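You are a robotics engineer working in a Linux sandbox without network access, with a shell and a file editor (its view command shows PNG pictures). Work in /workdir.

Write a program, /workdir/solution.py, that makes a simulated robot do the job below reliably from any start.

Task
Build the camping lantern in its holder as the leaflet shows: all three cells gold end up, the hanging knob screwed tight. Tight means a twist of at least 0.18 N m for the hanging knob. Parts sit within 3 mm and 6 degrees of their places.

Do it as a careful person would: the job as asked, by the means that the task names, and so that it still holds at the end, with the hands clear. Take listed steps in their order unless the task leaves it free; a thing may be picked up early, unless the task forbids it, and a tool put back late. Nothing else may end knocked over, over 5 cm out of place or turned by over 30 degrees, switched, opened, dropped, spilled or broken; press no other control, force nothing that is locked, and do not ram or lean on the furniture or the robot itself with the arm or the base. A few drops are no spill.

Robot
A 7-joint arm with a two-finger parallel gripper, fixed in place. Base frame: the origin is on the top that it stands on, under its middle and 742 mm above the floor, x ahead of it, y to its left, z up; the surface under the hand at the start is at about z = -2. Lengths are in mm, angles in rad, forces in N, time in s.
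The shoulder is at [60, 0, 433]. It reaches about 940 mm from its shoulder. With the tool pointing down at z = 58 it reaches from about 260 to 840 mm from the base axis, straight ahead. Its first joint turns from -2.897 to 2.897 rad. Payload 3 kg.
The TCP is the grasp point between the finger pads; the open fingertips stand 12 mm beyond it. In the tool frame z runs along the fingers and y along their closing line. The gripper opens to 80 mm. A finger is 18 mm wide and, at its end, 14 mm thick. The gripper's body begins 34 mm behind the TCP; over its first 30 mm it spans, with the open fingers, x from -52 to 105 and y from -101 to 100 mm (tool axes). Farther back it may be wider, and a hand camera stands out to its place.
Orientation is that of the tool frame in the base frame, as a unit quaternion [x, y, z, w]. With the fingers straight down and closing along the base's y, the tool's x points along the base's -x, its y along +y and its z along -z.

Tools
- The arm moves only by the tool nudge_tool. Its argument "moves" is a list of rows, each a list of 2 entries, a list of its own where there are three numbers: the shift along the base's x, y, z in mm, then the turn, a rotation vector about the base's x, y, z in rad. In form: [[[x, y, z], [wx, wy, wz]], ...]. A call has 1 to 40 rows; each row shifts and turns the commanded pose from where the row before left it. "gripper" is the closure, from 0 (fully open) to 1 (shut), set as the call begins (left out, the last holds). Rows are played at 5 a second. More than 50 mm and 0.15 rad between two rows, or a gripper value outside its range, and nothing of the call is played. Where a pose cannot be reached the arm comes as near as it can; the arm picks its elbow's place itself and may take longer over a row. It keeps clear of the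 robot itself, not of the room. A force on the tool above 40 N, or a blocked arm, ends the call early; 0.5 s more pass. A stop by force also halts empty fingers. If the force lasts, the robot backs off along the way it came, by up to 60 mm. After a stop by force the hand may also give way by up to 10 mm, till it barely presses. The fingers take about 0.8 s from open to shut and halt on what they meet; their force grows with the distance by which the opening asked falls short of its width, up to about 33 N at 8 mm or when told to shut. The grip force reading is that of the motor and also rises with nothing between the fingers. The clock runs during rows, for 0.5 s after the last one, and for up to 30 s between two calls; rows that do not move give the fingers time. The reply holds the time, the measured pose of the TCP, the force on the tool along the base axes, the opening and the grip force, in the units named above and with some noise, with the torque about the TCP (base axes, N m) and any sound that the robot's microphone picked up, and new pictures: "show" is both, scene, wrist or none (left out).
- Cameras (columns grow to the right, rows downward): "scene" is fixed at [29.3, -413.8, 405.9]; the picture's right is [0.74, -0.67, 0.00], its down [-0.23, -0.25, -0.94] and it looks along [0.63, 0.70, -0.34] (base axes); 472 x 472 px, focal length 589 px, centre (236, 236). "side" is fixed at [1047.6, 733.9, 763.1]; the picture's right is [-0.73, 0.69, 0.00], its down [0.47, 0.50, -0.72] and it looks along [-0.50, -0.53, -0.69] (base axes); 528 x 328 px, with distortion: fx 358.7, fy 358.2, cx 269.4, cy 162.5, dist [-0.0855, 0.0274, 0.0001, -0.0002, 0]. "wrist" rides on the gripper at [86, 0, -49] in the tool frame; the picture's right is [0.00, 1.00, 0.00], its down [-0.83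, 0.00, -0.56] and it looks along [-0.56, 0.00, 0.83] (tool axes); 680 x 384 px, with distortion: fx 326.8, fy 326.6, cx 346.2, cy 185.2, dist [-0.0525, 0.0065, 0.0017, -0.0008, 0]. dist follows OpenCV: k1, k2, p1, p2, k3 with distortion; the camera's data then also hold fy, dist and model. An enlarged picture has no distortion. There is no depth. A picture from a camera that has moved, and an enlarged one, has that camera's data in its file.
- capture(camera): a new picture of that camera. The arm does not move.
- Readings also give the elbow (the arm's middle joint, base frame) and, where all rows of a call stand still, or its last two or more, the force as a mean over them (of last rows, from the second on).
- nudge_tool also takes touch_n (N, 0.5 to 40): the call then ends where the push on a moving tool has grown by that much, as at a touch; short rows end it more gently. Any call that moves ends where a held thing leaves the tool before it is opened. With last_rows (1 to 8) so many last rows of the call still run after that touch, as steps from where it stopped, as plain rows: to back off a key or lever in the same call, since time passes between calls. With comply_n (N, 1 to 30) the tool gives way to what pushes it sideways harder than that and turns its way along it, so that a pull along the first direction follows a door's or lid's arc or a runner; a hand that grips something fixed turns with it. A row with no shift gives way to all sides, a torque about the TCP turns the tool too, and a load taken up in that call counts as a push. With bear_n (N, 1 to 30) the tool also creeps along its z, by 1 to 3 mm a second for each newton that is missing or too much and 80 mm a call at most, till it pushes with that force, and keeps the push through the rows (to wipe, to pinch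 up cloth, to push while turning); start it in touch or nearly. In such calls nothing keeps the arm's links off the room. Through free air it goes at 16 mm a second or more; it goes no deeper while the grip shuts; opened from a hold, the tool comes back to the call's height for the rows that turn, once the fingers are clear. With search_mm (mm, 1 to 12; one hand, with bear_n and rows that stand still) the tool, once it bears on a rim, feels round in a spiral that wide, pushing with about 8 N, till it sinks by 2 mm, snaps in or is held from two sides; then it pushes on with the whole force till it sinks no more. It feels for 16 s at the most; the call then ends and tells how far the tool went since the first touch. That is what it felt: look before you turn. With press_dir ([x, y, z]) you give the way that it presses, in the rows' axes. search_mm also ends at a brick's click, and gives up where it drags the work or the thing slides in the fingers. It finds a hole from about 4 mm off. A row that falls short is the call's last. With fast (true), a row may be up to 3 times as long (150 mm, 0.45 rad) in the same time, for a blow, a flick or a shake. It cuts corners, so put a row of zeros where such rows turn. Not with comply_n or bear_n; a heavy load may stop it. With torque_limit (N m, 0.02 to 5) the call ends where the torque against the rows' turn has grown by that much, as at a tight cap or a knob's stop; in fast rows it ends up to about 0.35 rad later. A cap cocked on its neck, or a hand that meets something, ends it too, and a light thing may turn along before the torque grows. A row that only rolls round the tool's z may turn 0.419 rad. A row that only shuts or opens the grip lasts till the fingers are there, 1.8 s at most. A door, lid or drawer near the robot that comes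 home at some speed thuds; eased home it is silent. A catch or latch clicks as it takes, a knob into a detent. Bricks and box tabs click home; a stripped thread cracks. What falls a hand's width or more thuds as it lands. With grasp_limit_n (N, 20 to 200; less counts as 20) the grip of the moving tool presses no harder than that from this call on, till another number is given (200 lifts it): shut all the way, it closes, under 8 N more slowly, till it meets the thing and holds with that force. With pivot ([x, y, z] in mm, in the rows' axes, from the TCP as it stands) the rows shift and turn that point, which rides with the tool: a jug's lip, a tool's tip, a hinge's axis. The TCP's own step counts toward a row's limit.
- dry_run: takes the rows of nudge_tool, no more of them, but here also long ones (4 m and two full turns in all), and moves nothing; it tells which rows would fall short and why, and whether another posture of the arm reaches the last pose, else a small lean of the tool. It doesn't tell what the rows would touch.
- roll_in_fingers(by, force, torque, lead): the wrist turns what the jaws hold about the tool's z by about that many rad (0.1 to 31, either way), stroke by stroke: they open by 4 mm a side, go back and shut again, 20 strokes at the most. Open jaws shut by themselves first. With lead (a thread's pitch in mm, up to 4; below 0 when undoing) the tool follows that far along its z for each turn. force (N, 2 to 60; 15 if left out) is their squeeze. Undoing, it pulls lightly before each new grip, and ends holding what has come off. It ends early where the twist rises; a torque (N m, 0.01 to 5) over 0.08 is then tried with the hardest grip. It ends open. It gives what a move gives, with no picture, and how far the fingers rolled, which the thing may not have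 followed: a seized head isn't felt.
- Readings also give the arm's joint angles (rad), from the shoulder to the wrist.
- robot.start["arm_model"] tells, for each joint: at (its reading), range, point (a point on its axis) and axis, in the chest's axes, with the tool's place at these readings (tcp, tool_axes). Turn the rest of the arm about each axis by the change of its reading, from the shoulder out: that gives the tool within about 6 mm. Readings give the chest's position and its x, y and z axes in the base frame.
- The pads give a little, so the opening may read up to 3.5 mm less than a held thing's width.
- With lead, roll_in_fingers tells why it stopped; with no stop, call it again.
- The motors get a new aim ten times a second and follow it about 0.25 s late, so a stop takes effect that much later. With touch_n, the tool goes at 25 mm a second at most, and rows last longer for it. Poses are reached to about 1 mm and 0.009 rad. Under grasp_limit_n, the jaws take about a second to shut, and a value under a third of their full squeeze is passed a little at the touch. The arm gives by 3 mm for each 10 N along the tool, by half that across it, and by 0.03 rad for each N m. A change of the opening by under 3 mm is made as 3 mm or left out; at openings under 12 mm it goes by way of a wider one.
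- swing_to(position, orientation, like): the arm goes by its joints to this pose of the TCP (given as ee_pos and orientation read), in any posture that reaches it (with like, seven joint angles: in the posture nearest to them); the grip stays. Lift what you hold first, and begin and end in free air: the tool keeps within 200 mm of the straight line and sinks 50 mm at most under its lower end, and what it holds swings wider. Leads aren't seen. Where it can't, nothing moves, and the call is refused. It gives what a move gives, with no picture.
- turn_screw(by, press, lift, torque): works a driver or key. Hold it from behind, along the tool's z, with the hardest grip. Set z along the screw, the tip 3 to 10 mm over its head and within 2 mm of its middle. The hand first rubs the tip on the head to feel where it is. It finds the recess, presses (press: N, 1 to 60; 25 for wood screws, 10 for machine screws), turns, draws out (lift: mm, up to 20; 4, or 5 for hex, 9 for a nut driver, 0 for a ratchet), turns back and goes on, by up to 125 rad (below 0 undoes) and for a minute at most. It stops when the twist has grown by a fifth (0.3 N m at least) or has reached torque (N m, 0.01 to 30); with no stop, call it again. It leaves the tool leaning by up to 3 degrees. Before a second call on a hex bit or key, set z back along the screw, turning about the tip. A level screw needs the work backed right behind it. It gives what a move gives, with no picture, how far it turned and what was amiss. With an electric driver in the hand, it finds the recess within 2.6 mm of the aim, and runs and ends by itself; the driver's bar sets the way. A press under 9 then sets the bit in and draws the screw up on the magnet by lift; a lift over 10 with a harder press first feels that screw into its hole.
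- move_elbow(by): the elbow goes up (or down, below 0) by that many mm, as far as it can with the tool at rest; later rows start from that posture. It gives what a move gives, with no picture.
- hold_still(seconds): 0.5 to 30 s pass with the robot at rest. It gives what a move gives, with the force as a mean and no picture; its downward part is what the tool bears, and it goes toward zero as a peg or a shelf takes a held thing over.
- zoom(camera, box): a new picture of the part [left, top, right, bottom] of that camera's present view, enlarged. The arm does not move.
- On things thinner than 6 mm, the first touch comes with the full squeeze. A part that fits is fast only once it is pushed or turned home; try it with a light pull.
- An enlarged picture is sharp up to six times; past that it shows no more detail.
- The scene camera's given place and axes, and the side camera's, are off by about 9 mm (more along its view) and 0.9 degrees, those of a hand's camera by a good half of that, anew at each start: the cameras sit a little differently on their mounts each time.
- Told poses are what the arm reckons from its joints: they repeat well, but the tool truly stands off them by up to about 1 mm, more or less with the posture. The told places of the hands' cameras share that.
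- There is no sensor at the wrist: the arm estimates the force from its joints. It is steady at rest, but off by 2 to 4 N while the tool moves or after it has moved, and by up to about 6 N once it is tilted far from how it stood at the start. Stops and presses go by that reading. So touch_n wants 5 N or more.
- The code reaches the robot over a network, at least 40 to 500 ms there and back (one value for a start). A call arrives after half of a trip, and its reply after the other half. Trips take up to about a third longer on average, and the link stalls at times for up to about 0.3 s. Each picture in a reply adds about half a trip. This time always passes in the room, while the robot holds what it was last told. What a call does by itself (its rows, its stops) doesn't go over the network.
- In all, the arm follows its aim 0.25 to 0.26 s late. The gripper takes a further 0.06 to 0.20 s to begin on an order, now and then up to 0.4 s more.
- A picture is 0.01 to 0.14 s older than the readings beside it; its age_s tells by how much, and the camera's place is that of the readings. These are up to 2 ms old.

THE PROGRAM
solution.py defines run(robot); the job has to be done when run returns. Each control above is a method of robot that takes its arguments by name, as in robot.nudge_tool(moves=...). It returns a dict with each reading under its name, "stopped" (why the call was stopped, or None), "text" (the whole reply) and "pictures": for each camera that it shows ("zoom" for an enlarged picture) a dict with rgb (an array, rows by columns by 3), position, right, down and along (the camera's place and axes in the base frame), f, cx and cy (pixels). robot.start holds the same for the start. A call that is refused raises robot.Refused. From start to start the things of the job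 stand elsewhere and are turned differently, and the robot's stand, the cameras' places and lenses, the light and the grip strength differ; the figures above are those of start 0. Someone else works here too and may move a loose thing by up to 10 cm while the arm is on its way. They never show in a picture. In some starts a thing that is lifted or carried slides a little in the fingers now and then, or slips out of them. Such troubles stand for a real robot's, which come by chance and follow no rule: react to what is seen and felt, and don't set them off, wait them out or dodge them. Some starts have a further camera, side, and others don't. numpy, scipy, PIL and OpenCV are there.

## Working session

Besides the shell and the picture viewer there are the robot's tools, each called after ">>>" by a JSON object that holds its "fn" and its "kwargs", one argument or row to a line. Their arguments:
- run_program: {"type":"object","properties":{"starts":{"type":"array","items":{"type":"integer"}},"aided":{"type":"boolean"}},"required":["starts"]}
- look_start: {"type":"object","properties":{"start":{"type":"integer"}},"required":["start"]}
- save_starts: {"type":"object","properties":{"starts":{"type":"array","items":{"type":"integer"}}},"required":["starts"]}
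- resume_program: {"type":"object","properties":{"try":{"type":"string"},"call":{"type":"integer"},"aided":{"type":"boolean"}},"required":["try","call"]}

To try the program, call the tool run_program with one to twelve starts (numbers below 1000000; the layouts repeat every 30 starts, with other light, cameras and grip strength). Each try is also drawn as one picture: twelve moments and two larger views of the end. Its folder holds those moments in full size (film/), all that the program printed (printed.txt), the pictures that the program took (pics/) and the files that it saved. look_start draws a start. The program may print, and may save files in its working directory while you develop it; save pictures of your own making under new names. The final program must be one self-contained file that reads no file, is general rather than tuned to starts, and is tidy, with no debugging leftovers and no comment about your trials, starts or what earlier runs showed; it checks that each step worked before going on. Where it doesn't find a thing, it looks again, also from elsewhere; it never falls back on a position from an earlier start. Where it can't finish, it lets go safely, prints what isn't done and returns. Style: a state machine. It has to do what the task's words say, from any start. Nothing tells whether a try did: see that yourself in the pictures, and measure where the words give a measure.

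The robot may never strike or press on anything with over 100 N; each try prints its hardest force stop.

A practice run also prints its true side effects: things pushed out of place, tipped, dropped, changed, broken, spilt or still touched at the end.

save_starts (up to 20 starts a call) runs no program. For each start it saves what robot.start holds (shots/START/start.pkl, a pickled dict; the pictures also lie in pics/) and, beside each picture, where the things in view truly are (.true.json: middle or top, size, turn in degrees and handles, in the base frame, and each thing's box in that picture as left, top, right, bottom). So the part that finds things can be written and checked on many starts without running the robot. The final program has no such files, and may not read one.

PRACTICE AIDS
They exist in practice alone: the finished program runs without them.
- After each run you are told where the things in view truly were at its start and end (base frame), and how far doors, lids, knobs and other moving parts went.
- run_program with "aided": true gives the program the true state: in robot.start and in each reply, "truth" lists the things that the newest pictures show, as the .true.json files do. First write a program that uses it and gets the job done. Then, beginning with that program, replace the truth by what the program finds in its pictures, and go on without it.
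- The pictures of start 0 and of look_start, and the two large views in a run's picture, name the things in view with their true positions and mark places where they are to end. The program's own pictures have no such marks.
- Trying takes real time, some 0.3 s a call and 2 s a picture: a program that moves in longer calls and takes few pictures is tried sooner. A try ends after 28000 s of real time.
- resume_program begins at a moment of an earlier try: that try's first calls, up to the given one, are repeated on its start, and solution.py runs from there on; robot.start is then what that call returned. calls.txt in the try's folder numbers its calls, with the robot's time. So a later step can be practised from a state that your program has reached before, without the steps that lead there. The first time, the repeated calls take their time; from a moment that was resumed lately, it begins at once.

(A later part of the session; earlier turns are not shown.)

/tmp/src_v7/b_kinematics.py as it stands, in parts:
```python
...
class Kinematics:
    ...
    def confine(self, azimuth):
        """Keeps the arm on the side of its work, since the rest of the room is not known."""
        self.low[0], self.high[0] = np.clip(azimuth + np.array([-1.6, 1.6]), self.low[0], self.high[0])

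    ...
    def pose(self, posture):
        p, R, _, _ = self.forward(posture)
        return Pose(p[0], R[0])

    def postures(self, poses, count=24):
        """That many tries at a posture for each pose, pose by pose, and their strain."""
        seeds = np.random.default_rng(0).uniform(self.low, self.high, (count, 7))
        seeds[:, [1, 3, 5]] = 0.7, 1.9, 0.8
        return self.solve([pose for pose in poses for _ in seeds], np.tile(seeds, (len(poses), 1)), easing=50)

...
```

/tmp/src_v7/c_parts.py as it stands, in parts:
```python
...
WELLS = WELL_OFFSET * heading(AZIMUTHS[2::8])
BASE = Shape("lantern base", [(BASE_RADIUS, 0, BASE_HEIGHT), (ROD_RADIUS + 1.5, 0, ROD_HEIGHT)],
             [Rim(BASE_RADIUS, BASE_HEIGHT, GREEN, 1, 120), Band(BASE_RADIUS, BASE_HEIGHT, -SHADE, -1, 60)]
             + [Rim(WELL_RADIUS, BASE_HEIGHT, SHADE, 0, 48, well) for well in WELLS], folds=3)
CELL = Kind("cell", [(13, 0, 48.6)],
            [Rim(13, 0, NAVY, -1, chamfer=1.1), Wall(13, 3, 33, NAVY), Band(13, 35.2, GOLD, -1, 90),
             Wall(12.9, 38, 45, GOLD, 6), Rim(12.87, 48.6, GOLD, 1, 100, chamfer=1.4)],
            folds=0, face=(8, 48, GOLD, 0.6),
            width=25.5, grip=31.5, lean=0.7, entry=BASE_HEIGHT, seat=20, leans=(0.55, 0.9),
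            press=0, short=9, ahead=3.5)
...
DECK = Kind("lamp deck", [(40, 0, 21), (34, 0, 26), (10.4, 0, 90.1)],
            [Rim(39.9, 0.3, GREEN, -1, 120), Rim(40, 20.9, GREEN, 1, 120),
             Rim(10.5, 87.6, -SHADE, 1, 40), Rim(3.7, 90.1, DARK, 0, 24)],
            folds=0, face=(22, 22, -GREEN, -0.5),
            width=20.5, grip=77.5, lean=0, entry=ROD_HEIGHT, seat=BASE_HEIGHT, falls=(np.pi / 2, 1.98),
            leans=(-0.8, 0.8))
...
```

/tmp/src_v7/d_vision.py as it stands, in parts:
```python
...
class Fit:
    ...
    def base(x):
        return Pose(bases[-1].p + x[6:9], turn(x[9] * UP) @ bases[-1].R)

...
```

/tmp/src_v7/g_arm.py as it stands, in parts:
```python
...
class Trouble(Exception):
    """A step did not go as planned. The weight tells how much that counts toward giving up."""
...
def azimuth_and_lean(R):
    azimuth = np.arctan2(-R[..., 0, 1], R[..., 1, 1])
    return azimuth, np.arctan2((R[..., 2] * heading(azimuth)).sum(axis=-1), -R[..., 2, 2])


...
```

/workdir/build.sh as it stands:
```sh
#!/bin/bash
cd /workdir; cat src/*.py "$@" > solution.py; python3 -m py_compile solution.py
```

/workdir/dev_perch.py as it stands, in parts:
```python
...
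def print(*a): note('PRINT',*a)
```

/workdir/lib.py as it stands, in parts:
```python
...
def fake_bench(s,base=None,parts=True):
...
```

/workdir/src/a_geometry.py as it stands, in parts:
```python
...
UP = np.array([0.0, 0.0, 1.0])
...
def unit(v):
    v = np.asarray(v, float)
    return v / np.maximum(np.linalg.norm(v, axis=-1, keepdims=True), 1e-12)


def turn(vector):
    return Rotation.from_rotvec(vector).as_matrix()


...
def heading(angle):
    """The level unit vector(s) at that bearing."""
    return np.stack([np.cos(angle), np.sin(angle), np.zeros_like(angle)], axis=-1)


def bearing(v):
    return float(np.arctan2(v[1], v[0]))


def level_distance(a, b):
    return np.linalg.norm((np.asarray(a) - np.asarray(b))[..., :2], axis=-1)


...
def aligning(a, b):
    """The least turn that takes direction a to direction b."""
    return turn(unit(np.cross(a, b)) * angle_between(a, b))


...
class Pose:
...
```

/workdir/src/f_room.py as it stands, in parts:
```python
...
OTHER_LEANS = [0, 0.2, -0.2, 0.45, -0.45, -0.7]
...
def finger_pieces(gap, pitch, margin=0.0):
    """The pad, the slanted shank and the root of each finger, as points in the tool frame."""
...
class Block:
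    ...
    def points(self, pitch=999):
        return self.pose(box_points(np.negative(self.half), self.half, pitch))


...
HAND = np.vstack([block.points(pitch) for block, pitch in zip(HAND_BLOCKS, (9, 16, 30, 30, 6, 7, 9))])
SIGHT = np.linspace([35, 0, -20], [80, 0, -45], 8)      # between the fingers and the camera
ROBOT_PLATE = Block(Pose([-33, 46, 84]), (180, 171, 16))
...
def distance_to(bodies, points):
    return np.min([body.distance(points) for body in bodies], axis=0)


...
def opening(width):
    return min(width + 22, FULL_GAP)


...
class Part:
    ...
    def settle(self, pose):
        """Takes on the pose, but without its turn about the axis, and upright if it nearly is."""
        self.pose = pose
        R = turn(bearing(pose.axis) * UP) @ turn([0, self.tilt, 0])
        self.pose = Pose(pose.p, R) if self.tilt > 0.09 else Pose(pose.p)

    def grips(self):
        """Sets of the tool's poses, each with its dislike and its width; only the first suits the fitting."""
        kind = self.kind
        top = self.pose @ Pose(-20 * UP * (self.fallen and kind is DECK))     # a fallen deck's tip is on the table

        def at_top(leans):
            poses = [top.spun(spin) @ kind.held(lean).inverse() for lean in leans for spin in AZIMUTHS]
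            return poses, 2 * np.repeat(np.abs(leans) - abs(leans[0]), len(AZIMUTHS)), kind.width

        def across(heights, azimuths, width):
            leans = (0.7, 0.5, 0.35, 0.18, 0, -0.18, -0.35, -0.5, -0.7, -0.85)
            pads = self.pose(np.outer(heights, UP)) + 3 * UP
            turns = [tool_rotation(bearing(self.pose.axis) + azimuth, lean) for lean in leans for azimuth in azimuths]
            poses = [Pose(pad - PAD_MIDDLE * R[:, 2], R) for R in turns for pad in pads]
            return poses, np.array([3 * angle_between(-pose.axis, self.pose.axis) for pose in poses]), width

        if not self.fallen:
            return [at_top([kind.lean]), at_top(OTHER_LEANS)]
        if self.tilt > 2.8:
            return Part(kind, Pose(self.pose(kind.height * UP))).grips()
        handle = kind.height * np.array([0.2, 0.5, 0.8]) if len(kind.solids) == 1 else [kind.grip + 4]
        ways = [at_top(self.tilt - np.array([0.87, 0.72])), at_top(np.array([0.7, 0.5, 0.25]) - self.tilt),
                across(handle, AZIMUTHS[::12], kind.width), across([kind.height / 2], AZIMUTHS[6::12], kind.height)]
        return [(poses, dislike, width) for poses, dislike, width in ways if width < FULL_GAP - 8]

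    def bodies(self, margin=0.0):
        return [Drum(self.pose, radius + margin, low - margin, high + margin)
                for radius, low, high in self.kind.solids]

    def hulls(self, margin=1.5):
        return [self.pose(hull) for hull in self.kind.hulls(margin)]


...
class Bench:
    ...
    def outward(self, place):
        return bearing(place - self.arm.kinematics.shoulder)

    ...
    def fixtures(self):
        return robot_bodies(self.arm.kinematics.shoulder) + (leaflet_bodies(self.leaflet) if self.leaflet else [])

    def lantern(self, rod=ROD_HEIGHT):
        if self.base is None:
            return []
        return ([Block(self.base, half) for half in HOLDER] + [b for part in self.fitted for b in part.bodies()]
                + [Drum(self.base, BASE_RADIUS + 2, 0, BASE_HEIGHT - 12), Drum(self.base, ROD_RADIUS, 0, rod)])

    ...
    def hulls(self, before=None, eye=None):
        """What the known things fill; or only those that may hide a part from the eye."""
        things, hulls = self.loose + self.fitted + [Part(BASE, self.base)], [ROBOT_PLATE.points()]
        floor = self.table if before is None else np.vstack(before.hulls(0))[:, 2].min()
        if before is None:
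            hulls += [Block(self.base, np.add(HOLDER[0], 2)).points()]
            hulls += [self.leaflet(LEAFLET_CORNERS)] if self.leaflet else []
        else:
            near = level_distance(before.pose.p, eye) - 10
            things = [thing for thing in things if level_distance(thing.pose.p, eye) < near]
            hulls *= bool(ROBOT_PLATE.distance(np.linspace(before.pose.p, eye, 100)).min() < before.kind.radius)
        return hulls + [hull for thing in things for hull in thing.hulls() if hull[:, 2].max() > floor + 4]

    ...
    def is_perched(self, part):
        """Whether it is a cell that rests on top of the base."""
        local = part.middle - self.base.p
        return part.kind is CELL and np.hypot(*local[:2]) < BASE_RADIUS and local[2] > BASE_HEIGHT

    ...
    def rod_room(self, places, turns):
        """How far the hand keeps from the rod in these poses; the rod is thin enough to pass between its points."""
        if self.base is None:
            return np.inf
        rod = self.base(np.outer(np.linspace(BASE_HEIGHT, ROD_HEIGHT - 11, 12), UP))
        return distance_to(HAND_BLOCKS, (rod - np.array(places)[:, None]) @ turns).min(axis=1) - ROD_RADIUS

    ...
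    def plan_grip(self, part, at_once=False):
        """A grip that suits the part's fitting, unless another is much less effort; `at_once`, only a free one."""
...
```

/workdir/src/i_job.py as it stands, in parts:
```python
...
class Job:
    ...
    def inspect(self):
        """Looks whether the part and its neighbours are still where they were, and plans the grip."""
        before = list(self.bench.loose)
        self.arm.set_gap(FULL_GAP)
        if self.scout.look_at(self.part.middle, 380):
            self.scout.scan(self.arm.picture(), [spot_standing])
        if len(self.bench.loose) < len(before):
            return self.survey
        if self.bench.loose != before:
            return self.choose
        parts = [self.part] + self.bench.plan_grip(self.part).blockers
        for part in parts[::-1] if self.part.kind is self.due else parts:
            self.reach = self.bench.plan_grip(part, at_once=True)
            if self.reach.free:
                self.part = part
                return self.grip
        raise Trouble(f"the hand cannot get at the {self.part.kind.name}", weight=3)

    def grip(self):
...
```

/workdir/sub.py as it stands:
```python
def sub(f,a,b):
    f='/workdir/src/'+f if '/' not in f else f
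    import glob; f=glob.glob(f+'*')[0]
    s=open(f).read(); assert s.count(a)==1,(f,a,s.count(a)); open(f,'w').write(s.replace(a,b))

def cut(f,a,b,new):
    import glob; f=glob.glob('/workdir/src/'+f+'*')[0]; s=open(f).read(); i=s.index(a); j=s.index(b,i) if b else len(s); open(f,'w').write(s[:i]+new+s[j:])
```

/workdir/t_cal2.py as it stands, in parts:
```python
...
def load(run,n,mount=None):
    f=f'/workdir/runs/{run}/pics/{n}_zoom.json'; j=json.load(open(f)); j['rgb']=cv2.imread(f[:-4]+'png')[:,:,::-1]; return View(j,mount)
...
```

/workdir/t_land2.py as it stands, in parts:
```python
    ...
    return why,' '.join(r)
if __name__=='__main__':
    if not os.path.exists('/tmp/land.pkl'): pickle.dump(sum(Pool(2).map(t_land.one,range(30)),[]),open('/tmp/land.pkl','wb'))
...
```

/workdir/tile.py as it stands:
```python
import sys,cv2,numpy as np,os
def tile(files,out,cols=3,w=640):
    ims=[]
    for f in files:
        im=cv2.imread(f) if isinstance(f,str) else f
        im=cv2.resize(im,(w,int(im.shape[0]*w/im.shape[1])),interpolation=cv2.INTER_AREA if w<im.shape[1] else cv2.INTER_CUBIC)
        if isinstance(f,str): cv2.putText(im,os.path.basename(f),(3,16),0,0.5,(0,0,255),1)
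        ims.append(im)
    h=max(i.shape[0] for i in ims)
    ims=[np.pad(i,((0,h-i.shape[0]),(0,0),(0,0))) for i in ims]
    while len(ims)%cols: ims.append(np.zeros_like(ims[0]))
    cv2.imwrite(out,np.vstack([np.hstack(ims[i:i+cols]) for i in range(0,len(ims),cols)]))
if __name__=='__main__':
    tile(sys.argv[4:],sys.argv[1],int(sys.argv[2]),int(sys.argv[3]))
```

View /tmp/o.jpg

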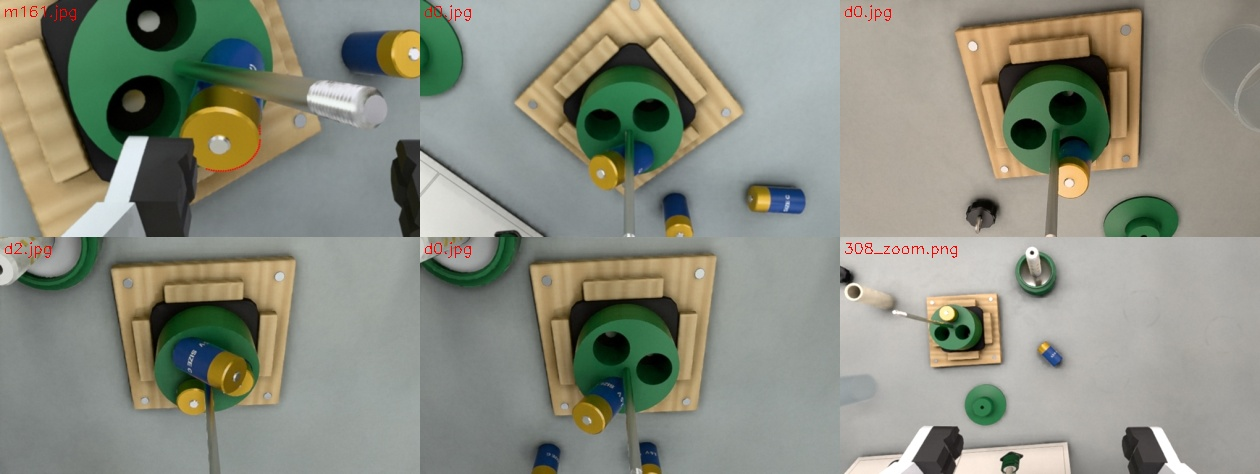

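```bash
cd /workdir; awk '/DROPPED/{f=1} f' runs/040_start2/log.txt | grep -vE "^   #|route" | head -24 | cut -c1-200;  awk '/DROPPED 329/{f=1} f' runs/040_start25/log.txt | grep -vE "^   #|route" | head -24 | cut -c1-200; cat src/g_arm.py
```

```text
DROPPED 99 [[81.0, 146.0, 26.0], [224.0, 211.0, 26.0], [-2.0, -20.0, 78.0]]
STATE verify
  see 100 cell [111.31 514.99  19.58] d(fwd,left,up) [0.04 0.59 4.59] tilt [0. 0.] m0.21 s0.27
  see 103 cell [111.43 514.87  20.05] d(fwd,left,up) [0.04 0.76 5.07] tilt [0. 0.] m0.19 s0.30
VERIFY cell None
PRINT verify: the cell is not in its place
TROUBLE the cell is not in its place
STATE recover
STATE survey
PERCHED [(array([ -3.64, -20.61,  76.16]), 0.2224280648340151)]
  see 109 cell [109.54 510.31  47.55] d(fwd,left,up) [-0.03 -0.02  0.11] tilt [12.58 -0.02] m0.96 s1.00
STATE choose
CHOOSE cell [(0.4, 0), (0.4, 0), (inf, 0)] 3.67 1
STATE inspect
PRINT inspect: the hand cannot get at the cell
TROUBLE the hand cannot get at the cell
STATE recover
STATE survey
STATE choose
CHOOSE cell [(0.4, 0), (0.4, 0), (inf, 0)] 3.71 1
STATE inspect
PRINT inspect: the hand cannot get at the cell
TROUBLE the hand cannot get at the cell
STATE recover
DROPPED 329 [[18.0, 0.0, 69.0], [-19.0, 10.0, 45.0], [1.0, -21.0, 45.0]]
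STATE verify
  see 330 cell [468.36 124.2   18.64] d(fwd,left,up) [0.09 0.28 4.93] tilt [0. 0.] m0.03 s1.00
  see 333 cell [468.37 124.17  18.52] d(fwd,left,up) [0.08 0.31 4.81] tilt [0. 0.] m0.03 s1.00
VERIFY cell None
PRINT verify: the cell is not in its place
TROUBLE the cell is not in its place
STATE recover
STATE survey
PERCHED []
PERCHED [(array([18.21,  0.56, 68.91]), 0.7678875266633282)]
  see 342 cell [468.04 130.09  45.59] d(fwd,left,up) [-0.38  0.05  0.45] tilt [-22.74  32.57] m0.76 s1.00
STATE choose
CHOOSE cell [(inf, 0)] 2.05 1
STATE inspect
PRINT inspect: the hand cannot get at the cell
TROUBLE the hand cannot get at the cell
STATE recover
STATE survey
STATE choose
CHOOSE cell [(inf, 0)] 2.19 1
STATE inspect
PRINT inspect: the hand cannot get at the cell
TROUBLE the hand cannot get at the cell
# ---------------------------------------------------------------- the arm

class Trouble(Exception):
    """A step did not go as planned. The weight tells how much that counts toward giving up."""

    def __init__(self, text, weight=1):
        super().__init__(text)
        self.weight = weight


def line(start, goal, step, swing=0.13):
    """Evenly spaced poses from just after `start` to `goal`."""
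    shift, twist = goal.p - start.p, turn_between(start.R, goal.R)
    count = int(np.ceil(max(np.linalg.norm(shift) / step, np.linalg.norm(twist) / swing, 1)))
    return [Pose(start.p + shift * k / count, turn(twist * k / count) @ start.R) for k in range(1, count + 1)]


def apart(a, b):
    """How far two poses differ; a rad counts as about 100 mm."""
    return np.linalg.norm(a.p - b.p) + 70 * np.linalg.norm(a.R - b.R)


def slid(a, b):
    """The same for a round part, whose turn about its axis does not count."""
    return np.linalg.norm(a.p - b.p) + 50 * angle_between(a.axis, b.axis)


def azimuth_and_lean(R):
    azimuth = np.arctan2(-R[..., 0, 1], R[..., 1, 1])
    return azimuth, np.arctan2((R[..., 2] * heading(azimuth)).sum(axis=-1), -R[..., 2, 2])


class Arm:
    """The robot's controls in absolute poses, and the hand's camera."""

    def __init__(self, robot):
        self.robot = robot
        self.kinematics = Kinematics(robot.start)
        self.read(robot.start)
        self.aim = self.pose
        self.lens = View(robot.start["pictures"]["wrist"])
        self.told_camera = self.pose.inverse() @ self.lens.told
        self.mount = Pose(np.zeros(3))
        self.trail = []         # the poses that it has passed since it last travelled
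        self.failed = []        # postures from which it did not get to its goal

    def read(self, reply):
        self.pose = Pose(reply["ee_pos"], Rotation.from_quat(reply["orientation"]).as_matrix())
        self.joints = np.array(reply["joint angles"])
        self.gap, self.stopped = reply["finger_gap"], reply["stopped"]
        self.leant = "leant on" in reply["text"]
        self.struck = any(word in (self.stopped or "") for word in ("blocked", "passed its limit"))
        self.at_rest = False

    def come_to_rest(self):
        """A picture is older than the camera's told place, so the two agree only once the arm has settled."""
        for _ in range(4):
            if not self.at_rest:
                before = self.pose
                self.read(self.robot.hold_still(seconds=0.5))
                self.at_rest = self.miss(before) < 1.0

    def follow(self, poses, **options):
        """Plays the poses as rows; False if something stopped the arm before the last."""
        for first in range(0, len(poses), 40):
            path = [self.aim] + poses[first:first + 40]
            rows = [[(b.p - a.p).tolist(), turn_between(a.R, b.R).tolist()] for a, b in zip(path, path[1:])]
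            self.read(self.robot.nudge_tool(moves=rows, **options))
            self.aim = path[-1]
            if self.stopped:
                passed = [pose for a, b in zip(path, path[1:]) for pose in [a] + line(a, b, 0.3, 0.01)]
                self.aim = min(passed, key=self.miss)
            if "bear_n" in options or self.miss(self.aim) > 12:
                self.aim = self.pose
            if self.stopped or self.leant or self.miss(path[-1]) > 12:
                return False
        return True

    def miss(self, pose):
        return apart(self.pose, pose)

    def move(self, goal, step=20.0):
        """Goes straight to the goal through free air."""
        self.trail.append(self.aim)
        if not self.follow(line(self.aim, goal, step)):
            raise Trouble(f"a move ended early ({self.stopped or 'out of reach'})")

    def feel(self, goal, force=6.0, step=3.0):
        """Goes slowly toward the goal; True if it got there without a touch."""
        self.trail.append(self.aim)
        return self.follow(line(self.aim, goal, step), touch_n=force)

    def withdraw(self):
        """Goes back up the way it came down, as far as it can."""
        poses = [self.aim]
        while self.trail:
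            pose = self.trail.pop()
            if pose.p[2] > poses[-1].p[2] + 1:
                poses += line(poses[-1], pose, 20)
        if not self.follow(poses[1:]) and self.stopped:
            raise Trouble(f"the way up ended early ({self.stopped})")

    def set_gap(self, gap):
        self.follow([self.aim] * 2, gripper=float(np.clip(1 - gap / FULL_GAP, 0, 1)))

    def roll(self, **options):
        self.read(self.robot.roll_in_fingers(**options))
        self.aim = self.pose

    def travel(self, route, goal):
        """Goes by the joints through the postures of the route, the last of which is at the goal."""
        kinematics = self.kinematics
        if self.joints[3] > kinematics.high[3] + 0.04:     # folded so far, the arm refuses to swing
            self.follow([self.aim.shifted(20 * heading(bearing(self.aim.p - kinematics.shoulder)))])
        stations = [(posture, kinematics.pose(posture)) for posture, following in zip(route, route[1:])
                    if min(np.abs(posture - other).max() for other in (self.joints, following)) > 0.03]
        for posture, pose in stations + [(route[-1], goal)]:
            before = self.joints, self.pose
            if not self.swing(posture, pose):
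                trouble = Trouble(f"a swing ended early ({self.stopped})")
                if self.struck:
                    self.swing(*before)
                    trouble.weight = 4
                raise trouble

    def swing(self, posture, pose, halvings=3):
        """Whether it gets to that posture and pose; it takes shorter swings if the robot refuses a long one."""
        try:
            self.read(self.robot.swing_to(position=pose.p.tolist(), like=posture.tolist(),
                                          orientation=Rotation.from_matrix(pose.R).as_quat().tolist()))
        except self.robot.Refused:
            if not halvings:
                raise
            halfway = (self.joints + posture) / 2
            return (self.swing(halfway, self.kinematics.pose(halfway), halvings - 1)
                    and self.swing(posture, pose, halvings - 1))
        self.aim = pose if self.miss(pose) < 6 and not self.stopped else self.pose
        return self.aim is pose

    def looking(self, target, azimuth, slant, distance):
        """The tool's pose that aims the camera at the target, slanting toward that azimuth."""
        along = self.told_camera.axis
        R = tool_rotation(azimuth, slant - angle_between(along, UP))
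        return Pose(target - R @ self.told_camera(distance * UP), R)

    def picture(self, points=None):
        """The hand camera's view, enlarged to the given points, with the fingers marked unseen."""
        self.come_to_rest()
        size = np.array(self.lens.rgb.shape[1::-1])
        low, high = np.zeros(2), size
        if points is not None:
            pixels = self.lens.pixels((self.pose @ self.told_camera @ self.mount).inverse()(points))
            low = np.clip(pixels.min(axis=0), 0, size - 40)
            high = np.clip(pixels.max(axis=0), low + 40, size)
        reply = self.robot.zoom(camera="wrist", box=[int(v) for v in (*low, *high)])
        view = View(reply["pictures"]["zoom"], self.mount)
        self.pose = view.told @ self.told_camera.inverse()
        return view.behind([self.pose(piece) for piece in finger_pieces(self.gap, 100, margin=1.0)])
```

```bash
cd /workdir; cat > t_perch2.py <<'E'
from lib import *
def bench_of(run,s):
    D=pickle.load(open(f'/workdir/runs/{run}/data.pkl','rb')); B=fake_bench(s,Pose(*D['base'])); B.arm.kinematics.confine(B.outward(B.base.p)); return B
B=bench_of('040_start2',2)
mid=B.base.p+[-3.64,-20.61,76.16]; p=np.array([109.54,510.31,47.55]); ax=unit(mid-p); print(ax,np.linalg.norm(mid-p),B.base(WELLS)-B.base.p)
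P=Part(CELL,None); P.settle(Pose(p,aligning(UP,ax)))
B.loose.append(P)
for poses,dis,w in P.grips():
    hand=np.vstack([HAND,SIGHT]); fing=np.vstack([x for g in (opening(w),w) for x in finger_pieces(g,6)])
    bod=B.lantern()+B.fixtures()
    r1=np.array([distance_to(bod,q(HAND)).min() for q in poses]); r2=np.array([distance_to(bod,q(fing)).min() for q in poses]); r4=np.array([distance_to(bod,q(SIGHT)).min() for q in poses]); r3=B.rod_room([q.p for q in poses],[q.R for q in poses])
    r=np.minimum(np.minimum(r1,r2),np.minimum(r3,r4))
    for k in np.argsort(-r)[:6]: print(np.array(azimuth_and_lean(poses[k].R)),np.array([r1[k],r2[k],r3[k],r4[k]]),B.arm.kinematics.postures([poses[k]])[1].min())
    print()
E
python3 t_perch2.py
```

```text
[0.06 0.21 0.97] 24.19877816466425 [[ -3.67 -20.68   0.  ]
 [ 19.74   7.16   0.  ]
 [-16.07  13.51   0.  ]]
[2.61 0.65] [-1.06 -1.03 -5.2  50.84] 0.1936410467326123
[2.34 0.6 ] [-1.47 -1.57 -5.2  53.87] 0.29225508438577424
[2.88 0.71] [-1.7  -0.79 -5.29 47.14] 0.12687335308890801
[2.08 0.55] [-1.74  1.67 -5.29 56.17] 0.4321272703942664
[-3.14  0.77] [-2.29 -1.67 -5.46 42.86] 0.08237014493586729
[1.82 0.51] [-1.74  5.76 -5.47 57.7 ] 0.6230643168201637

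[-2.35 -0.51] [13.31  2.28 13.79  3.13] 0.39451725183461067
[-1.06 -0.29] [4.12 2.64 1.93 8.51] 0.174778766762816
[-1.32 -0.26] [5.15 6.58 1.66 6.74] 0.23566905727512963
[ 1.05 -0.92] [ 1.68  3.64  1.64 12.42] 0.007000033085635616
[-1.06 -0.55] [14.56  1.67 14.9   1.4 ] 0.43221602124470865
[-1.58 -0.23] [ 4.66 10.53  1.29  5.86] 0.14293835099684632
```

```bash
cd /workdir; python3 - <<'E'
from sub import *
sub('f_','''        things, hulls = self.loose + self.fitted + [Part(BASE, self.base)], [ROBOT_PLATE.points()]
        floor = self.table if before is None else np.vstack(before.hulls(0))[:, 2].min()
''','''        things, hulls = self.loose + self.fitted + [Part(BASE, self.base)], [ROBOT_PLATE.points()]
''')
sub('f_','''        else:
            near = level_distance(before.pose.p, eye) - 10''','''        elif self.is_perched(before):
            return []
        else:
            near = level_distance(before.pose.p, eye) - 10''')
sub('f_','''for hull in thing.hulls() if hull[:, 2].max() > floor + 4]''','''for hull in thing.hulls()]''')
sub('f_','''        top = self.pose @ Pose(-20 * UP * (self.fallen and kind is DECK))     # a fallen deck's tip is on the table
''','''        top = self.pose @ Pose(-20 * UP * (self.fallen and kind is DECK))     # a fallen deck's tip is on the table
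        top = top @ Pose(6 * UP * (0.4 < self.tilt < 1.2 and kind is CELL))     # one in a well may lean on the next
''')
sub('f_','''at_top(OTHER_LEANS)]''','''at_top(OTHER_LEANS + [kind.lean + self.tilt])]''')
sub('i_','''        raise Trouble(f"the hand cannot get at the {self.part.kind.name}", weight=3)
''','''        self.bench.loose = [part for part in self.bench.loose if part not in parts]     # to be looked for anew
        raise Trouble(f"the hand cannot get at the {self.part.kind.name}", weight=3)
''')
E
cat > t_perch2.py <<'E'
from lib import *
from multiprocessing import Pool
def one(a):
    s,w,nb,az,th=a
    B=fake_bench(s,parts=False); B.arm.kinematics.confine(B.outward(B.base.p)); W=B.base(WELLS)
    B.fitted=[Part(CELL,Pose(W[(w+1+k)%3]+20*UP)) for k in range(nb)]
    d=bearing(W[w]-B.base.p)+az
    while True:
        R=turn(d*UP)@turn([0,th,0]); P=Part(CELL,None); P.settle(Pose(W[w]+min(9,18*th)*heading(d)*(th>.3)+(69 if th>.3 else 76)*UP,R)@Pose(-24.3*UP))
        if distance_to(P.bodies(),B.base(np.outer(np.arange(54,120),UP))).min()>1.5 or th<.1: break
        th-=.05
    B.loose.append(P); g=B.plan_grip(P,True); return a,th,g.cost
if __name__=='__main__':
    r=np.random.default_rng(0); S=[s for s in range(30) if fake_bench(s)]
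    A=[(r.choice(S),r.integers(3),r.integers(3),az,r.choice([.45,.6,.77])) for az in np.repeat(np.arange(-3,3.1,.5),6)]
    O=Pool(os.cpu_count()).map(one,A); print(np.mean([o[2]<np.inf for o in O]))
    for o in O:
        if o[2]==np.inf: print(o)
E
time python3 t_perch2.py
```

```text
1.0
real	0m17.210s
user	0m32.182s
sys	0m0.660s
```

```bash
cd /workdir; python3 - <<'E'
from sub import *
sub('f_','''        kind = self.kind
        top = self.pose @ Pose(-20 * UP * (self.fallen and kind is DECK))     # a fallen deck's tip is on the table
        top = top @ Pose(6 * UP * (0.4 < self.tilt < 1.2 and kind is CELL))     # one in a well may lean on the next
''','''        kind, top = self.kind, self.pose
        if self.fallen and kind is DECK:                        # its tip is on the table
            top = top @ Pose(-20 * UP)
        if self.fallen and kind is CELL and self.tilt < 1.2:    # it may lean out of a well on the next cell
            top = top @ Pose(6 * UP)
''')
E
echo "SALT=0" > dev_x.py; ./build.sh dev.py dev_perch.py dev_x.py
```

```text
(no output)
```

>>> {"fn": "run_program", "kwargs": {
  "starts": [3,25,2,7,11,16],
  "aided": true
}}

```text
start 3: the program ran to its end; ended at 826 s after 483 calls; force stops 0; side effects: hl cell1 on the floor; picture: runs/041_start3/film.png
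truly, at the start (base frame, mm): large cell middle [213.0, 532.0, 25.0], turned -5.0 degrees; large cell middle [123.0, 324.0, 25.0], turned 30.0 degrees; large cell middle [28.0, 431.0, 25.0], turned -59.0 degrees; lamp deck middle [-150.0, 330.0, 45.0], turned 175.0 degrees; diffuser tube middle [243.0, 641.0, 33.0], turned -21.0 degrees; lantern globe middle [3.0, 333.0, 35.0], turned 148.0 degrees; lantern hood middle [-17.0, 705.0, 10.0], turned -160.0 degrees; hanging knob middle [218.0, 796.0, 17.0], turned -14.0 degrees; lantern base middle [74.0, 545.0, 93.0], turned 88.0 degrees; lantern leaflet middle [-198.0, 631.0, 132.0], turned 87.0 degrees
truly, at the end (base frame, mm): large cell middle [622.0, 1339.0, -727.0], turned 150.0 degrees; large cell middle [63.0, 526.0, 45.0], turned 86.0 degrees; large cell middle [28.0, 431.0, 25.0], turned -59.0 degrees; lamp deck middle [-150.0, 330.0, 45.0], turned 175.0 degrees; diffuser tube middle [243.0, 641.0, 33.0], turned -21.0 degrees; lantern globe middle [3.0, 333.0, 35.0], turned 148.0 degrees; lantern hood middle [-31.0, 722.0, 10.0], turned -160.0 degrees; hanging knob middle [218.0, 796.0, 17.0], turned -14.0 degrees; lantern base middle [74.0, 545.0, 93.0], turned 88.0 degrees; lantern leaflet middle [-198.0, 631.0, 132.0], turned 87.0 degrees

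start 25: the program ran to its end; ended at 908 s after 583 calls; force stops 0; side effects: none; picture: runs/041_start25/film.png
truly, at the start (base frame, mm): large cell middle [665.0, 34.0, 19.0], turned -72.0 degrees; large cell middle [320.0, 190.0, 19.0], turned 9.0 degrees; large cell middle [323.0, 84.0, 19.0], turned 125.0 degrees; lamp deck middle [542.0, 231.0, 39.0], turned -109.0 degrees; diffuser tube middle [635.0, 287.0, 27.0], turned 1.0 degrees; lantern globe middle [544.0, -81.0, 29.0], turned 166.0 degrees; lantern hood middle [798.0, 153.0, 4.0], turned -103.0 degrees; hanging knob middle [620.0, -42.0, 11.0], turned 90.0 degrees; lantern leaflet middle [434.0, 462.0, 126.0], turned 3.0 degrees; lantern base middle [451.0, 113.0, 87.0], turned 3.0 degrees
truly, at the end (base frame, mm): large cell middle [432.0, 123.0, 39.0], turned 109.0 degrees; large cell middle [476.0, 62.0, 40.0], turned 18.0 degrees; large cell middle [468.0, 125.0, 39.0], turned 38.0 degrees; lamp deck middle [542.0, 231.0, 39.0], turned -109.0 degrees; diffuser tube middle [635.0, 287.0, 27.0], turned 1.0 degrees; lantern globe middle [544.0, -81.0, 29.0], turned 166.0 degrees; lantern hood middle [798.0, 153.0, 4.0], turned -103.0 degrees; hanging knob middle [620.0, -42.0, 11.0], turned 90.0 degrees; lantern base middle [451.0, 113.0, 87.0], turned 3.0 degrees; lantern leaflet middle [434.0, 462.0, 126.0], turned 3.0 degrees

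start 2: the program ran to its end; ended at 747 s after 424 calls; force stops 0; side effects: none; picture: runs/041_start2/film.png
truly, at the start (base frame, mm): large cell middle [196.0, 682.0, 21.0], turned 105.0 degrees; large cell middle [339.0, 747.0, 21.0], turned 67.0 degrees; large cell middle [248.0, 652.0, 21.0], turned -103.0 degrees; lamp deck middle [161.0, 835.0, 41.0], turned 91.0 degrees; diffuser tube middle [127.0, 698.0, 29.0], turned 27.0 degrees; lantern globe middle [245.0, 457.0, 31.0], turned 172.0 degrees; lantern hood middle [73.0, 366.0, 6.0], turned -154.0 degrees; hanging knob middle [-32.0, 509.0, 13.0], turned -145.0 degrees; lantern base middle [116.0, 537.0, 89.0], turned -130.0 degrees; lantern leaflet middle [420.0, 406.0, 128.0], turned -128.0 degrees
truly, at the end (base frame, mm): large cell middle [135.0, 544.0, 41.0], turned 36.0 degrees; large cell middle [99.0, 550.0, 41.0], turned -112.0 degrees; large cell middle [112.0, 516.0, 41.0], turned -91.0 degrees; lamp deck middle [161.0, 835.0, 41.0], turned 91.0 degrees; diffuser tube middle [127.0, 698.0, 29.0], turned 27.0 degrees; lantern globe middle [245.0, 457.0, 31.0], turned 172.0 degrees; lantern hood middle [73.0, 366.0, 6.0], turned -154.0 degrees; hanging knob middle [-32.0, 509.0, 13.0], turned -145.0 degrees; lantern base middle [115.0, 537.0, 89.0], turned -130.0 degrees; lantern leaflet middle [420.0, 406.0, 128.0], turned -128.0 degrees

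start 7: the program ran to its end; ended at 531 s after 339 calls; force stops 1, the hardest at 40 N; side effects: none; picture: runs/041_start7/film.png
truly, at the start (base frame, mm): large cell middle [291.0, 423.0, 21.0], turned 90.0 degrees; large cell middle [-11.0, 305.0, 21.0], turned -92.0 degrees; large cell middle [69.0, 435.0, 21.0], turned 107.0 degrees; lamp deck middle [-108.0, 414.0, 41.0], turned -82.0 degrees; diffuser tube middle [376.0, 629.0, 29.0], turned -158.0 degrees; lantern globe middle [281.0, 619.0, 31.0], turned -162.0 degrees; lantern hood middle [163.0, 667.0, 6.0], turned -170.0 degrees; hanging knob middle [376.0, 539.0, 13.0], turned -164.0 degrees; lantern base middle [198.0, 515.0, 89.0], turned 41.0 degrees
truly, at the end (base frame, mm): large cell middle [74.0, 653.0, 9.0], turned 91.0 degrees; large cell middle [206.0, 535.0, 41.0], turned -135.0 degrees; large cell middle [178.0, 512.0, 41.0], turned -147.0 degrees; lamp deck middle [-108.0, 414.0, 41.0], turned -82.0 degrees; diffuser tube middle [376.0, 629.0, 29.0], turned -158.0 degrees; lantern globe middle [281.0, 619.0, 31.0], turned -162.0 degrees; lantern hood middle [163.0, 667.0, 6.0], turned -170.0 degrees; hanging knob middle [376.0, 539.0, 13.0], turned -164.0 degrees; lantern leaflet middle [-76.0, 690.0, 128.0], turned 40.0 degrees; lantern base middle [198.0, 515.0, 89.0], turned 41.0 degrees

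start 11: the program ran to its end; ended at 841 s after 521 calls; force stops 0; side effects: none; picture: runs/041_start11/film.png
truly, at the start (base frame, mm): large cell middle [571.0, 393.0, 15.0], turned 143.0 degrees; large cell middle [421.0, 129.0, 15.0], turned 55.0 degrees; large cell middle [285.0, 210.0, 15.0], turned 156.0 degrees; lamp deck middle [181.0, 178.0, 36.0], turned -45.0 degrees; diffuser tube middle [354.0, 228.0, 24.0], turned 139.0 degrees; lantern globe middle [702.0, 258.0, 25.0], turned 2.0 degrees; lantern hood middle [677.0, 564.0, 0.0], turned -156.0 degrees; hanging knob middle [417.0, 424.0, 7.0], turned -151.0 degrees; lantern leaflet middle [212.0, 483.0, 123.0], turned 36.0 degrees
truly, at the end (base frame, mm): large cell middle [495.0, 285.0, 35.0], turned -141.0 degrees; large cell middle [460.0, 295.0, 35.0], turned 180.0 degrees; large cell middle [485.0, 321.0, 35.0], turned 44.0 degrees; lamp deck middle [181.0, 178.0, 36.0], turned -45.0 degrees; diffuser tube middle [354.0, 228.0, 24.0], turned 139.0 degrees; lantern globe middle [702.0, 258.0, 25.0], turned 2.0 degrees; lantern hood middle [677.0, 564.0, 0.0], turned -156.0 degrees; hanging knob middle [417.0, 424.0, 7.0], turned -151.0 degrees; lantern base middle [480.0, 300.0, 84.0], turned 46.0 degrees; lantern leaflet middle [212.0, 483.0, 123.0], turned 36.0 degrees

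start 16: the program ran to its end; ended at 476 s after 306 calls; force stops 0; side effects: none; picture: runs/041_start16/film.png
truly, at the start (base frame, mm): large cell middle [560.0, 241.0, 19.0], turned -57.0 degrees; large cell middle [674.0, 258.0, 19.0], turned 50.0 degrees; large cell middle [651.0, 82.0, 19.0], turned 161.0 degrees; lamp deck middle [893.0, 22.0, 39.0], turned 150.0 degrees; diffuser tube middle [288.0, 149.0, 28.0], turned 155.0 degrees; lantern globe middle [533.0, -5.0, 29.0], turned -105.0 degrees; lantern hood middle [334.0, 23.0, 4.0], turned -167.0 degrees; hanging knob middle [214.0, 234.0, 11.0], turned -74.0 degrees; lantern base middle [495.0, 124.0, 88.0], turned 180.0 degrees
truly, at the end (base frame, mm): large cell middle [514.0, 114.0, 39.0], turned -138.0 degrees; large cell middle [496.0, 146.0, 39.0], turned -161.0 degrees; large cell middle [478.0, 114.0, 39.0], turned 68.0 degrees; lamp deck middle [893.0, 22.0, 39.0], turned 150.0 degrees; diffuser tube middle [288.0, 149.0, 28.0], turned 155.0 degrees; lantern globe middle [533.0, -5.0, 29.0], turned -105.0 degrees; lantern hood middle [334.0, 23.0, 4.0], turned -167.0 degrees; hanging knob middle [214.0, 234.0, 11.0], turned -74.0 degrees; lantern base middle [496.0, 124.0, 88.0], turned 180.0 degrees; lantern leaflet middle [505.0, -200.0, 127.0], turned -172.0 degrees
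```

```bash
cd /workdir; for s in 3 25 2 7 11 16; do echo "== $s"; grep -E "DROPPED|PERCHED \[\(|TROUBLE|GONE|FOUND|VERIFY|passed its|^GRIP|SETDOWN|Not done" runs/041_start$s/log.txt | awk 'f||/DROPPED/{f=1;print}' | grep -v "not in its place" | sed -E 's/\[[^][]*\]$//' | cut -c1-130; done
```

```text
== 3
DROPPED 105 [[139.0, -13.0, 26.0], [-16.0, -8.0, 71.0], [-46.0, -114.0, 26.0]]
VERIFY cell None
PERCHED [(array([-15.39,  -7.54,  67.94]), 0.6738290627578833)]
GRIP cell [ 64.58 523.51  48.28] [ 2.68 -0.61] 4.22 
TROUBLE the cell is no longer where it was
PERCHED [(array([-15.47,  -7.37,  67.78]), 0.6729087310498909)]
GRIP cell [ 64.86 523.74  48.44] [ 2.69 -0.61] 4.19 
TROUBLE the cell is no longer where it was
PERCHED [(array([-15.46,  -6.92,  67.63]), 0.6717139942478778)]
GRIP cell [ 64.87 523.67  48.51] [ 2.69 -0.61] 4.2 
TROUBLE the cell is no longer where it was
PERCHED [(array([-15.27,  -7.24,  67.9 ]), 0.6716676515695069)]
GRIP cell [ 64.54 523.16  48.71] [ 2.68 -0.61] 4.29 
TROUBLE the cell is no longer where it was
PERCHED [(array([-15.33,  -7.27,  67.49]), 0.6735715210799175)]
GRIP cell [ 64.95 523.72  48.35] [ 2.69 -0.61] 4.21 
TROUBLE the cell is no longer where it was
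PERCHED [(array([-15.42,  -7.26,  67.69]), 0.6724099517186783)]
GRIP cell [ 64.7  523.71  48.43] [ 2.69 -0.61] 4.17 
TROUBLE the cell is no longer where it was
PERCHED [(array([-15.45,  -7.61,  68.09]), 0.6744044907472446)]
GRIP cell [ 64.96 523.53  48.5 ] [ 2.69 -0.61] 4.23 
TROUBLE the cell is no longer where it was
PERCHED [(array([-15.32,  -7.49,  67.84]), 0.6730059276920074)]
GRIP cell [ 64.58 523.44  48.44] [ 2.69 -0.61] 4.23 
TROUBLE the cell is no longer where it was
PERCHED [(array([-15.39,  -7.11,  67.6 ]), 0.6713483131972745)]
GRIP cell [ 64.67 523.67  48.27] [ 2.68 -0.61] 4.2 
SETDOWN cell [214.54 407.3   54.27] 0.38
GRIP cell [215.23 404.04  -0.53] [-2.09  0.7 ] 0.32 
VERIFY cell -0.24
GRIP cell [212.89 532.09  -0.53] [2.62 0.7 ] 0.67 
DROPPED 348 [[-60.0, 117.0, 26.0], [-11.0, -19.0, 46.0], [-46.0, -114.0, 26.0]]
VERIFY cell None
GONE hood 
FOUND hood [-28.89 719.27  -0.53] 0.0
FOUND cell [ 14.13 662.08  48.07] 3.14
GRIP cell [ 13.75 662.1   48.07] [-2.62  0.7 ] 1.15 
TROUBLE the way up ended early (stopped in row 7: the held thing left the tool; the commanded pose is now the measured one)
PRINT Not done: cell, cell, lamp deck, diffuser tube, globe, hood, hanging knob
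== 25
DROPPED 98 [[-18.0, 16.0, 72.0], [-131.0, 77.0, 26.0], [-128.0, -29.0, 26.0]]
VERIFY cell None
PERCHED [(array([-17.14,  17.97,  68.22]), 0.3122241226287397)]
GRIP cell [431.72 121.88  38.97] [-1.79  1.01] 3.42 
VERIFY cell -0.09
GRIP cell [319.89 190.81  -6.71] [-2.09  0.7 ] 0.52 
DROPPED 173 [[-19.0, 10.0, 46.0], [1.0, -20.0, 77.0], [-128.0, -29.0, 26.0]]
VERIFY cell None
PERCHED [(array([  1.39, -20.26,  76.53]), 0.20968460963431398)]
GRIP cell [323.58  83.92  -6.71] [-1.05  0.7 ] 1.53 
VERIFY cell -0.11
GRIP cell [450.76  88.53  46.06] [1.85 0.73] 8.74 
DROPPED 245 [[-19.0, 10.0, 46.0], [-11.0, -16.0, 70.0], [17.0, 12.0, 46.0]]
VERIFY cell None
PERCHED [(array([ -9.59, -16.81,  69.05]), 0.8128883277505383)]
GRIP cell [457.34  90.08  45.43] [ 2.57 -1.37] 9.48 
SETDOWN cell [619.57  71.39  50.3 ] 0.57
GRIP cell [614.73  68.9   -6.71] [3.14 0.7 ] 0.31 
TROUBLE a swing ended early (the held thing left the tool; the commanded pose is now the measured one)
VERIFY cell None
FOUND cell [473.74  61.45   1.39] 0.13
GRIP cell [471.97  65.91   1.39] [2.4  0.83] 2.42 
TROUBLE the cell is no longer where it was
FOUND cell [488.91  49.11  -1.87] 0.29
GRIP cell [486.31  56.18  -1.87] [2.07 0.2 ] 8.9 
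TROUBLE the cell is no longer where it was
FOUND cell [489.33  49.15  -1.53] 0.3
GRIP cell [486.34  56.08  -1.53] [2.07 0.19] 8.9 
TROUBLE the cell is no longer where it was
FOUND cell [469.66  68.34   0.96] 0.34
GRIP cell [467.52  73.01   0.96] [-0.92 -0.79] 7.44 
TROUBLE the cell is no longer where it was
FOUND cell [473.97  61.51   1.92] 0.12
GRIP cell [472.19  65.52   1.92] [2.43 0.82] 2.45 
TROUBLE the cell is no longer where it was
FOUND cell [488.8   49.09  -1.72] 0.29
GRIP cell [486.12  56.2   -1.72] [2.05 0.2 ] 8.88 
TROUBLE the cell is no longer where it was
FOUND cell [489.06  49.33  -1.29] 0.3
GRIP cell [485.74  56.18  -1.29] [2.06 0.19] 8.97 
TROUBLE the cell is no longer where it was
FOUND cell [489.1   49.28  -1.5 ] 0.3
GRIP cell [485.97  56.14  -1.5 ] [2.05 0.19] 8.95 
TROUBLE the cell is no longer where it was
FOUND cell [488.85  49.39  -1.87] 0.29
GRIP cell [485.87  56.17  -1.87] [2.07 0.2 ] 8.94 
TROUBLE the cell is no longer where it was
PRINT Not done: cell, lamp deck, diffuser tube, globe, hood, hanging knob
== 2
DROPPED 99 [[81.0, 146.0, 26.0], [224.0, 211.0, 26.0], [-6.0, -16.0, 72.0]]
VERIFY cell None
PERCHED [(array([ -6.44, -14.92,  69.23]), 0.273131573287088)]
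GRIP cell [112.87 516.28  40.64] [1.4  0.57] 7.93 
VERIFY cell -0.13
GRIP cell [194.82 681.54  -5.08] [2.88 0.7 ] 0.24 
DROPPED 175 [[-15.0, 14.0, 78.0], [224.0, 211.0, 26.0], [-2.0, -21.0, 46.0]]
VERIFY cell None
PERCHED [(array([-15.15,  13.26,  76.11]), 0.273764266887697)]
GRIP cell [ 93.09 554.69  48.19] [-0.73 -0.99] 9.77 
SETDOWN cell [-39.52 622.91  47.58] 4.25
GONE cell 
FOUND cell [-16.13 624.2    7.92] 1.57
GRIP cell [337.23 745.77  -5.08] [2.09 0.7 ] 0.38 
VERIFY cell -0.34
GRIP cell [-14.05 623.29   7.92] [-3.09 -0.72] 2.62 
DROPPED 311 [[11.0, 15.0, 71.0], [-16.0, 14.0, 46.0], [-3.0, -21.0, 46.0]]
VERIFY cell None
PERCHED [(array([ 9.95, 13.5 , 69.31]), 0.719069941423635)]
PERCHED [(array([ 7.82, 15.28, 61.22]), 0.868507013627582)]
PERCHED [(array([11.37, 12.93, 68.33]), 0.7128960331487247)]
GRIP cell [137.56 540.63  45.36] [ 2.53 -1.17] 8.84 
SETDOWN cell [-28.87 626.47  52.46] 0.56
GRIP cell [-32.36 621.28  -5.08] [-2.09  0.7 ] 0.34 
TROUBLE the cell is no longer where it was
FOUND cell [-43.17 671.36  -5.08] 0.0
GRIP cell [-42.6  670.45  -5.08] [-2.62  0.7 ] 0.37 
VERIFY cell 0.3
PRINT Not done: lamp deck, diffuser tube, globe, hood, hanging knob
== 7
DROPPED 107 [[-124.0, 138.0, 13.0], [-209.0, -210.0, 25.0], [-129.0, -80.0, 25.0]]
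VERIFY cell None
FOUND cell [ 47.62 653.65   8.55] 1.57
GRIP cell [ 69.13 434.73  -4.45] [-1.05  0.7 ] 0.54 
   #156 nudge 16 {'touch_n': 6} t234 [173.5 507.3  64.8] F [-0.1 -0.5  1.5] g 25.0  stops so far: 1, the hardest at 40 N | stopped
VERIFY cell -0.69
GRIP cell [-11.03 305.61  -4.45] [-2.36  0.7 ] 0.67 
DROPPED 197 [[-124.0, 138.0, 13.0], [-4.0, 18.0, 69.0], [-21.0, -4.0, 45.0]]
VERIFY cell None
PERCHED [(array([-3.51, 19.99, 67.64]), 0.7070721903908953)]
GRIP cell [208.45 536.46  45.61] [-2.93 -1.11] 9.02 
SETDOWN cell [373.92 419.16  53.02] 0.41
GRIP cell [372.22 415.9   -4.45] [-2.36  0.7 ] 0.29 
VERIFY cell -0.63
TROUBLE the hand cannot get at the cell
FOUND cell [ 47.74 653.53   8.55] 1.57
TROUBLE the hand cannot get at the cell
FOUND cell [ 47.48 653.52   8.55] 1.57
TROUBLE the hand cannot get at the cell
FOUND cell [ 47.74 653.56   8.55] 1.57
TROUBLE the hand cannot get at the cell
PRINT Not done: cell, lamp deck, diffuser tube, globe, hood, hanging knob
== 11
DROPPED 182 [[128.0, -110.0, 13.0], [-13.0, -13.0, 70.0], [-195.0, -90.0, 25.0]]
VERIFY cell None
PERCHED [(array([-12.97, -12.13,  69.17]), 0.6587698048665833)]
GRIP cell [456.3  297.92  40.06] [-1.71 -0.5 ] 4.34 
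SETDOWN cell [532.82 103.43  44.36] 0.62
GRIP cell [531.59 106.97  -9.77] [3.14 0.7 ] 0.29 
VERIFY cell -0.55
GRIP cell [285.51 210.41  -9.77] [-1.31  0.7 ] 4.34 
DROPPED 284 [[128.0, -110.0, 13.0], [-21.0, -5.0, 45.0], [9.0, 14.0, 72.0]]
VERIFY cell None
PERCHED [(array([10.98, 12.99, 68.11]), 0.42113028404557995)]
GRIP cell [483.97 322.67  36.7 ] [ 0.29 -0.45] 4.18 
SETDOWN cell [535.59 106.97  46.1 ] 0.32
GRIP cell [532.19 107.49  -9.77] [3.14 0.7 ] 0.29 
TROUBLE the way up ended early (stopped in row 6: the held thing left the tool; the commanded pose is now the measured one)
FOUND cell [532.32 114.19   3.23] 1.57
GRIP cell [531.78 115.55   3.23] [-1.35 -0.87] 0.28 
VERIFY cell -0.43
GRIP cell [612.61 164.7    3.23] [0.17 0.18] 9.29 
SETDOWN cell [566.6  150.39  13.83] 2.23
GRIP cell [543.28 141.35   3.23] [ 0.52 -0.72] 1.98 
DROPPED 456 [[15.0, -14.0, 78.0], [-21.0, -5.0, 45.0], [5.0, 21.0, 45.0]]
VERIFY cell None
PERCHED [(array([ 14.39, -14.45,  76.17]), 0.22470791831798084)]
GRIP cell [497.85 282.09  43.02] [2.25 0.7 ] 8.59 
SETDOWN cell [582.77 163.8   13.07] 2.65
GRIP cell [544.4  140.57   3.23] [ 0.53 -0.72] 2.02 
VERIFY cell -1.1
PRINT Not done: lamp deck, diffuser tube, globe, hood, hanging knob
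== 16
DROPPED 98 [[65.0, 116.0, 26.0], [179.0, 133.0, 26.0], [-18.0, -11.0, 46.0]]
VERIFY cell 0.0
GRIP cell [674.52 258.65  -7.42] [2.36 0.7 ] 0.17 
TROUBLE the cell is no longer where it was
FOUND cell [686.08 209.08  -7.42] 0.0
GRIP cell [685.19 209.4   -7.42] [2.36 0.7 ] 0.3 
DROPPED 162 [[65.0, 116.0, 26.0], [-7.0, 15.0, 73.0], [-18.0, -11.0, 46.0]]
VERIFY cell None
PERCHED [(array([-8.2 , 17.85, 68.86]), 0.4734945139571033)]
GRIP cell [497.78 147.    40.66] [ 2.18 -0.45] 7.16 
SETDOWN cell [445.13 323.21  49.33] 0.62
GRIP cell [444.15 317.98  -7.42] [3.14 0.7 ] 0.27 
VERIFY cell -0.59
GRIP cell [559.65 242.29  -7.42] [-2.62  0.7 ] 0.32 
DROPPED 264 [[17.0, -10.0, 78.0], [1.0, 21.0, 46.0], [-18.0, -11.0, 46.0]]
VERIFY cell None
PERCHED [(array([16.93, -8.74, 74.96]), 0.15368365082683286)]
GRIP cell [516.23 113.92  44.2 ] [2.77 0.7 ] 8.34 
VERIFY cell -0.75
PRINT Not done: lamp deck, diffuser tube, globe, hood, hanging knob
```

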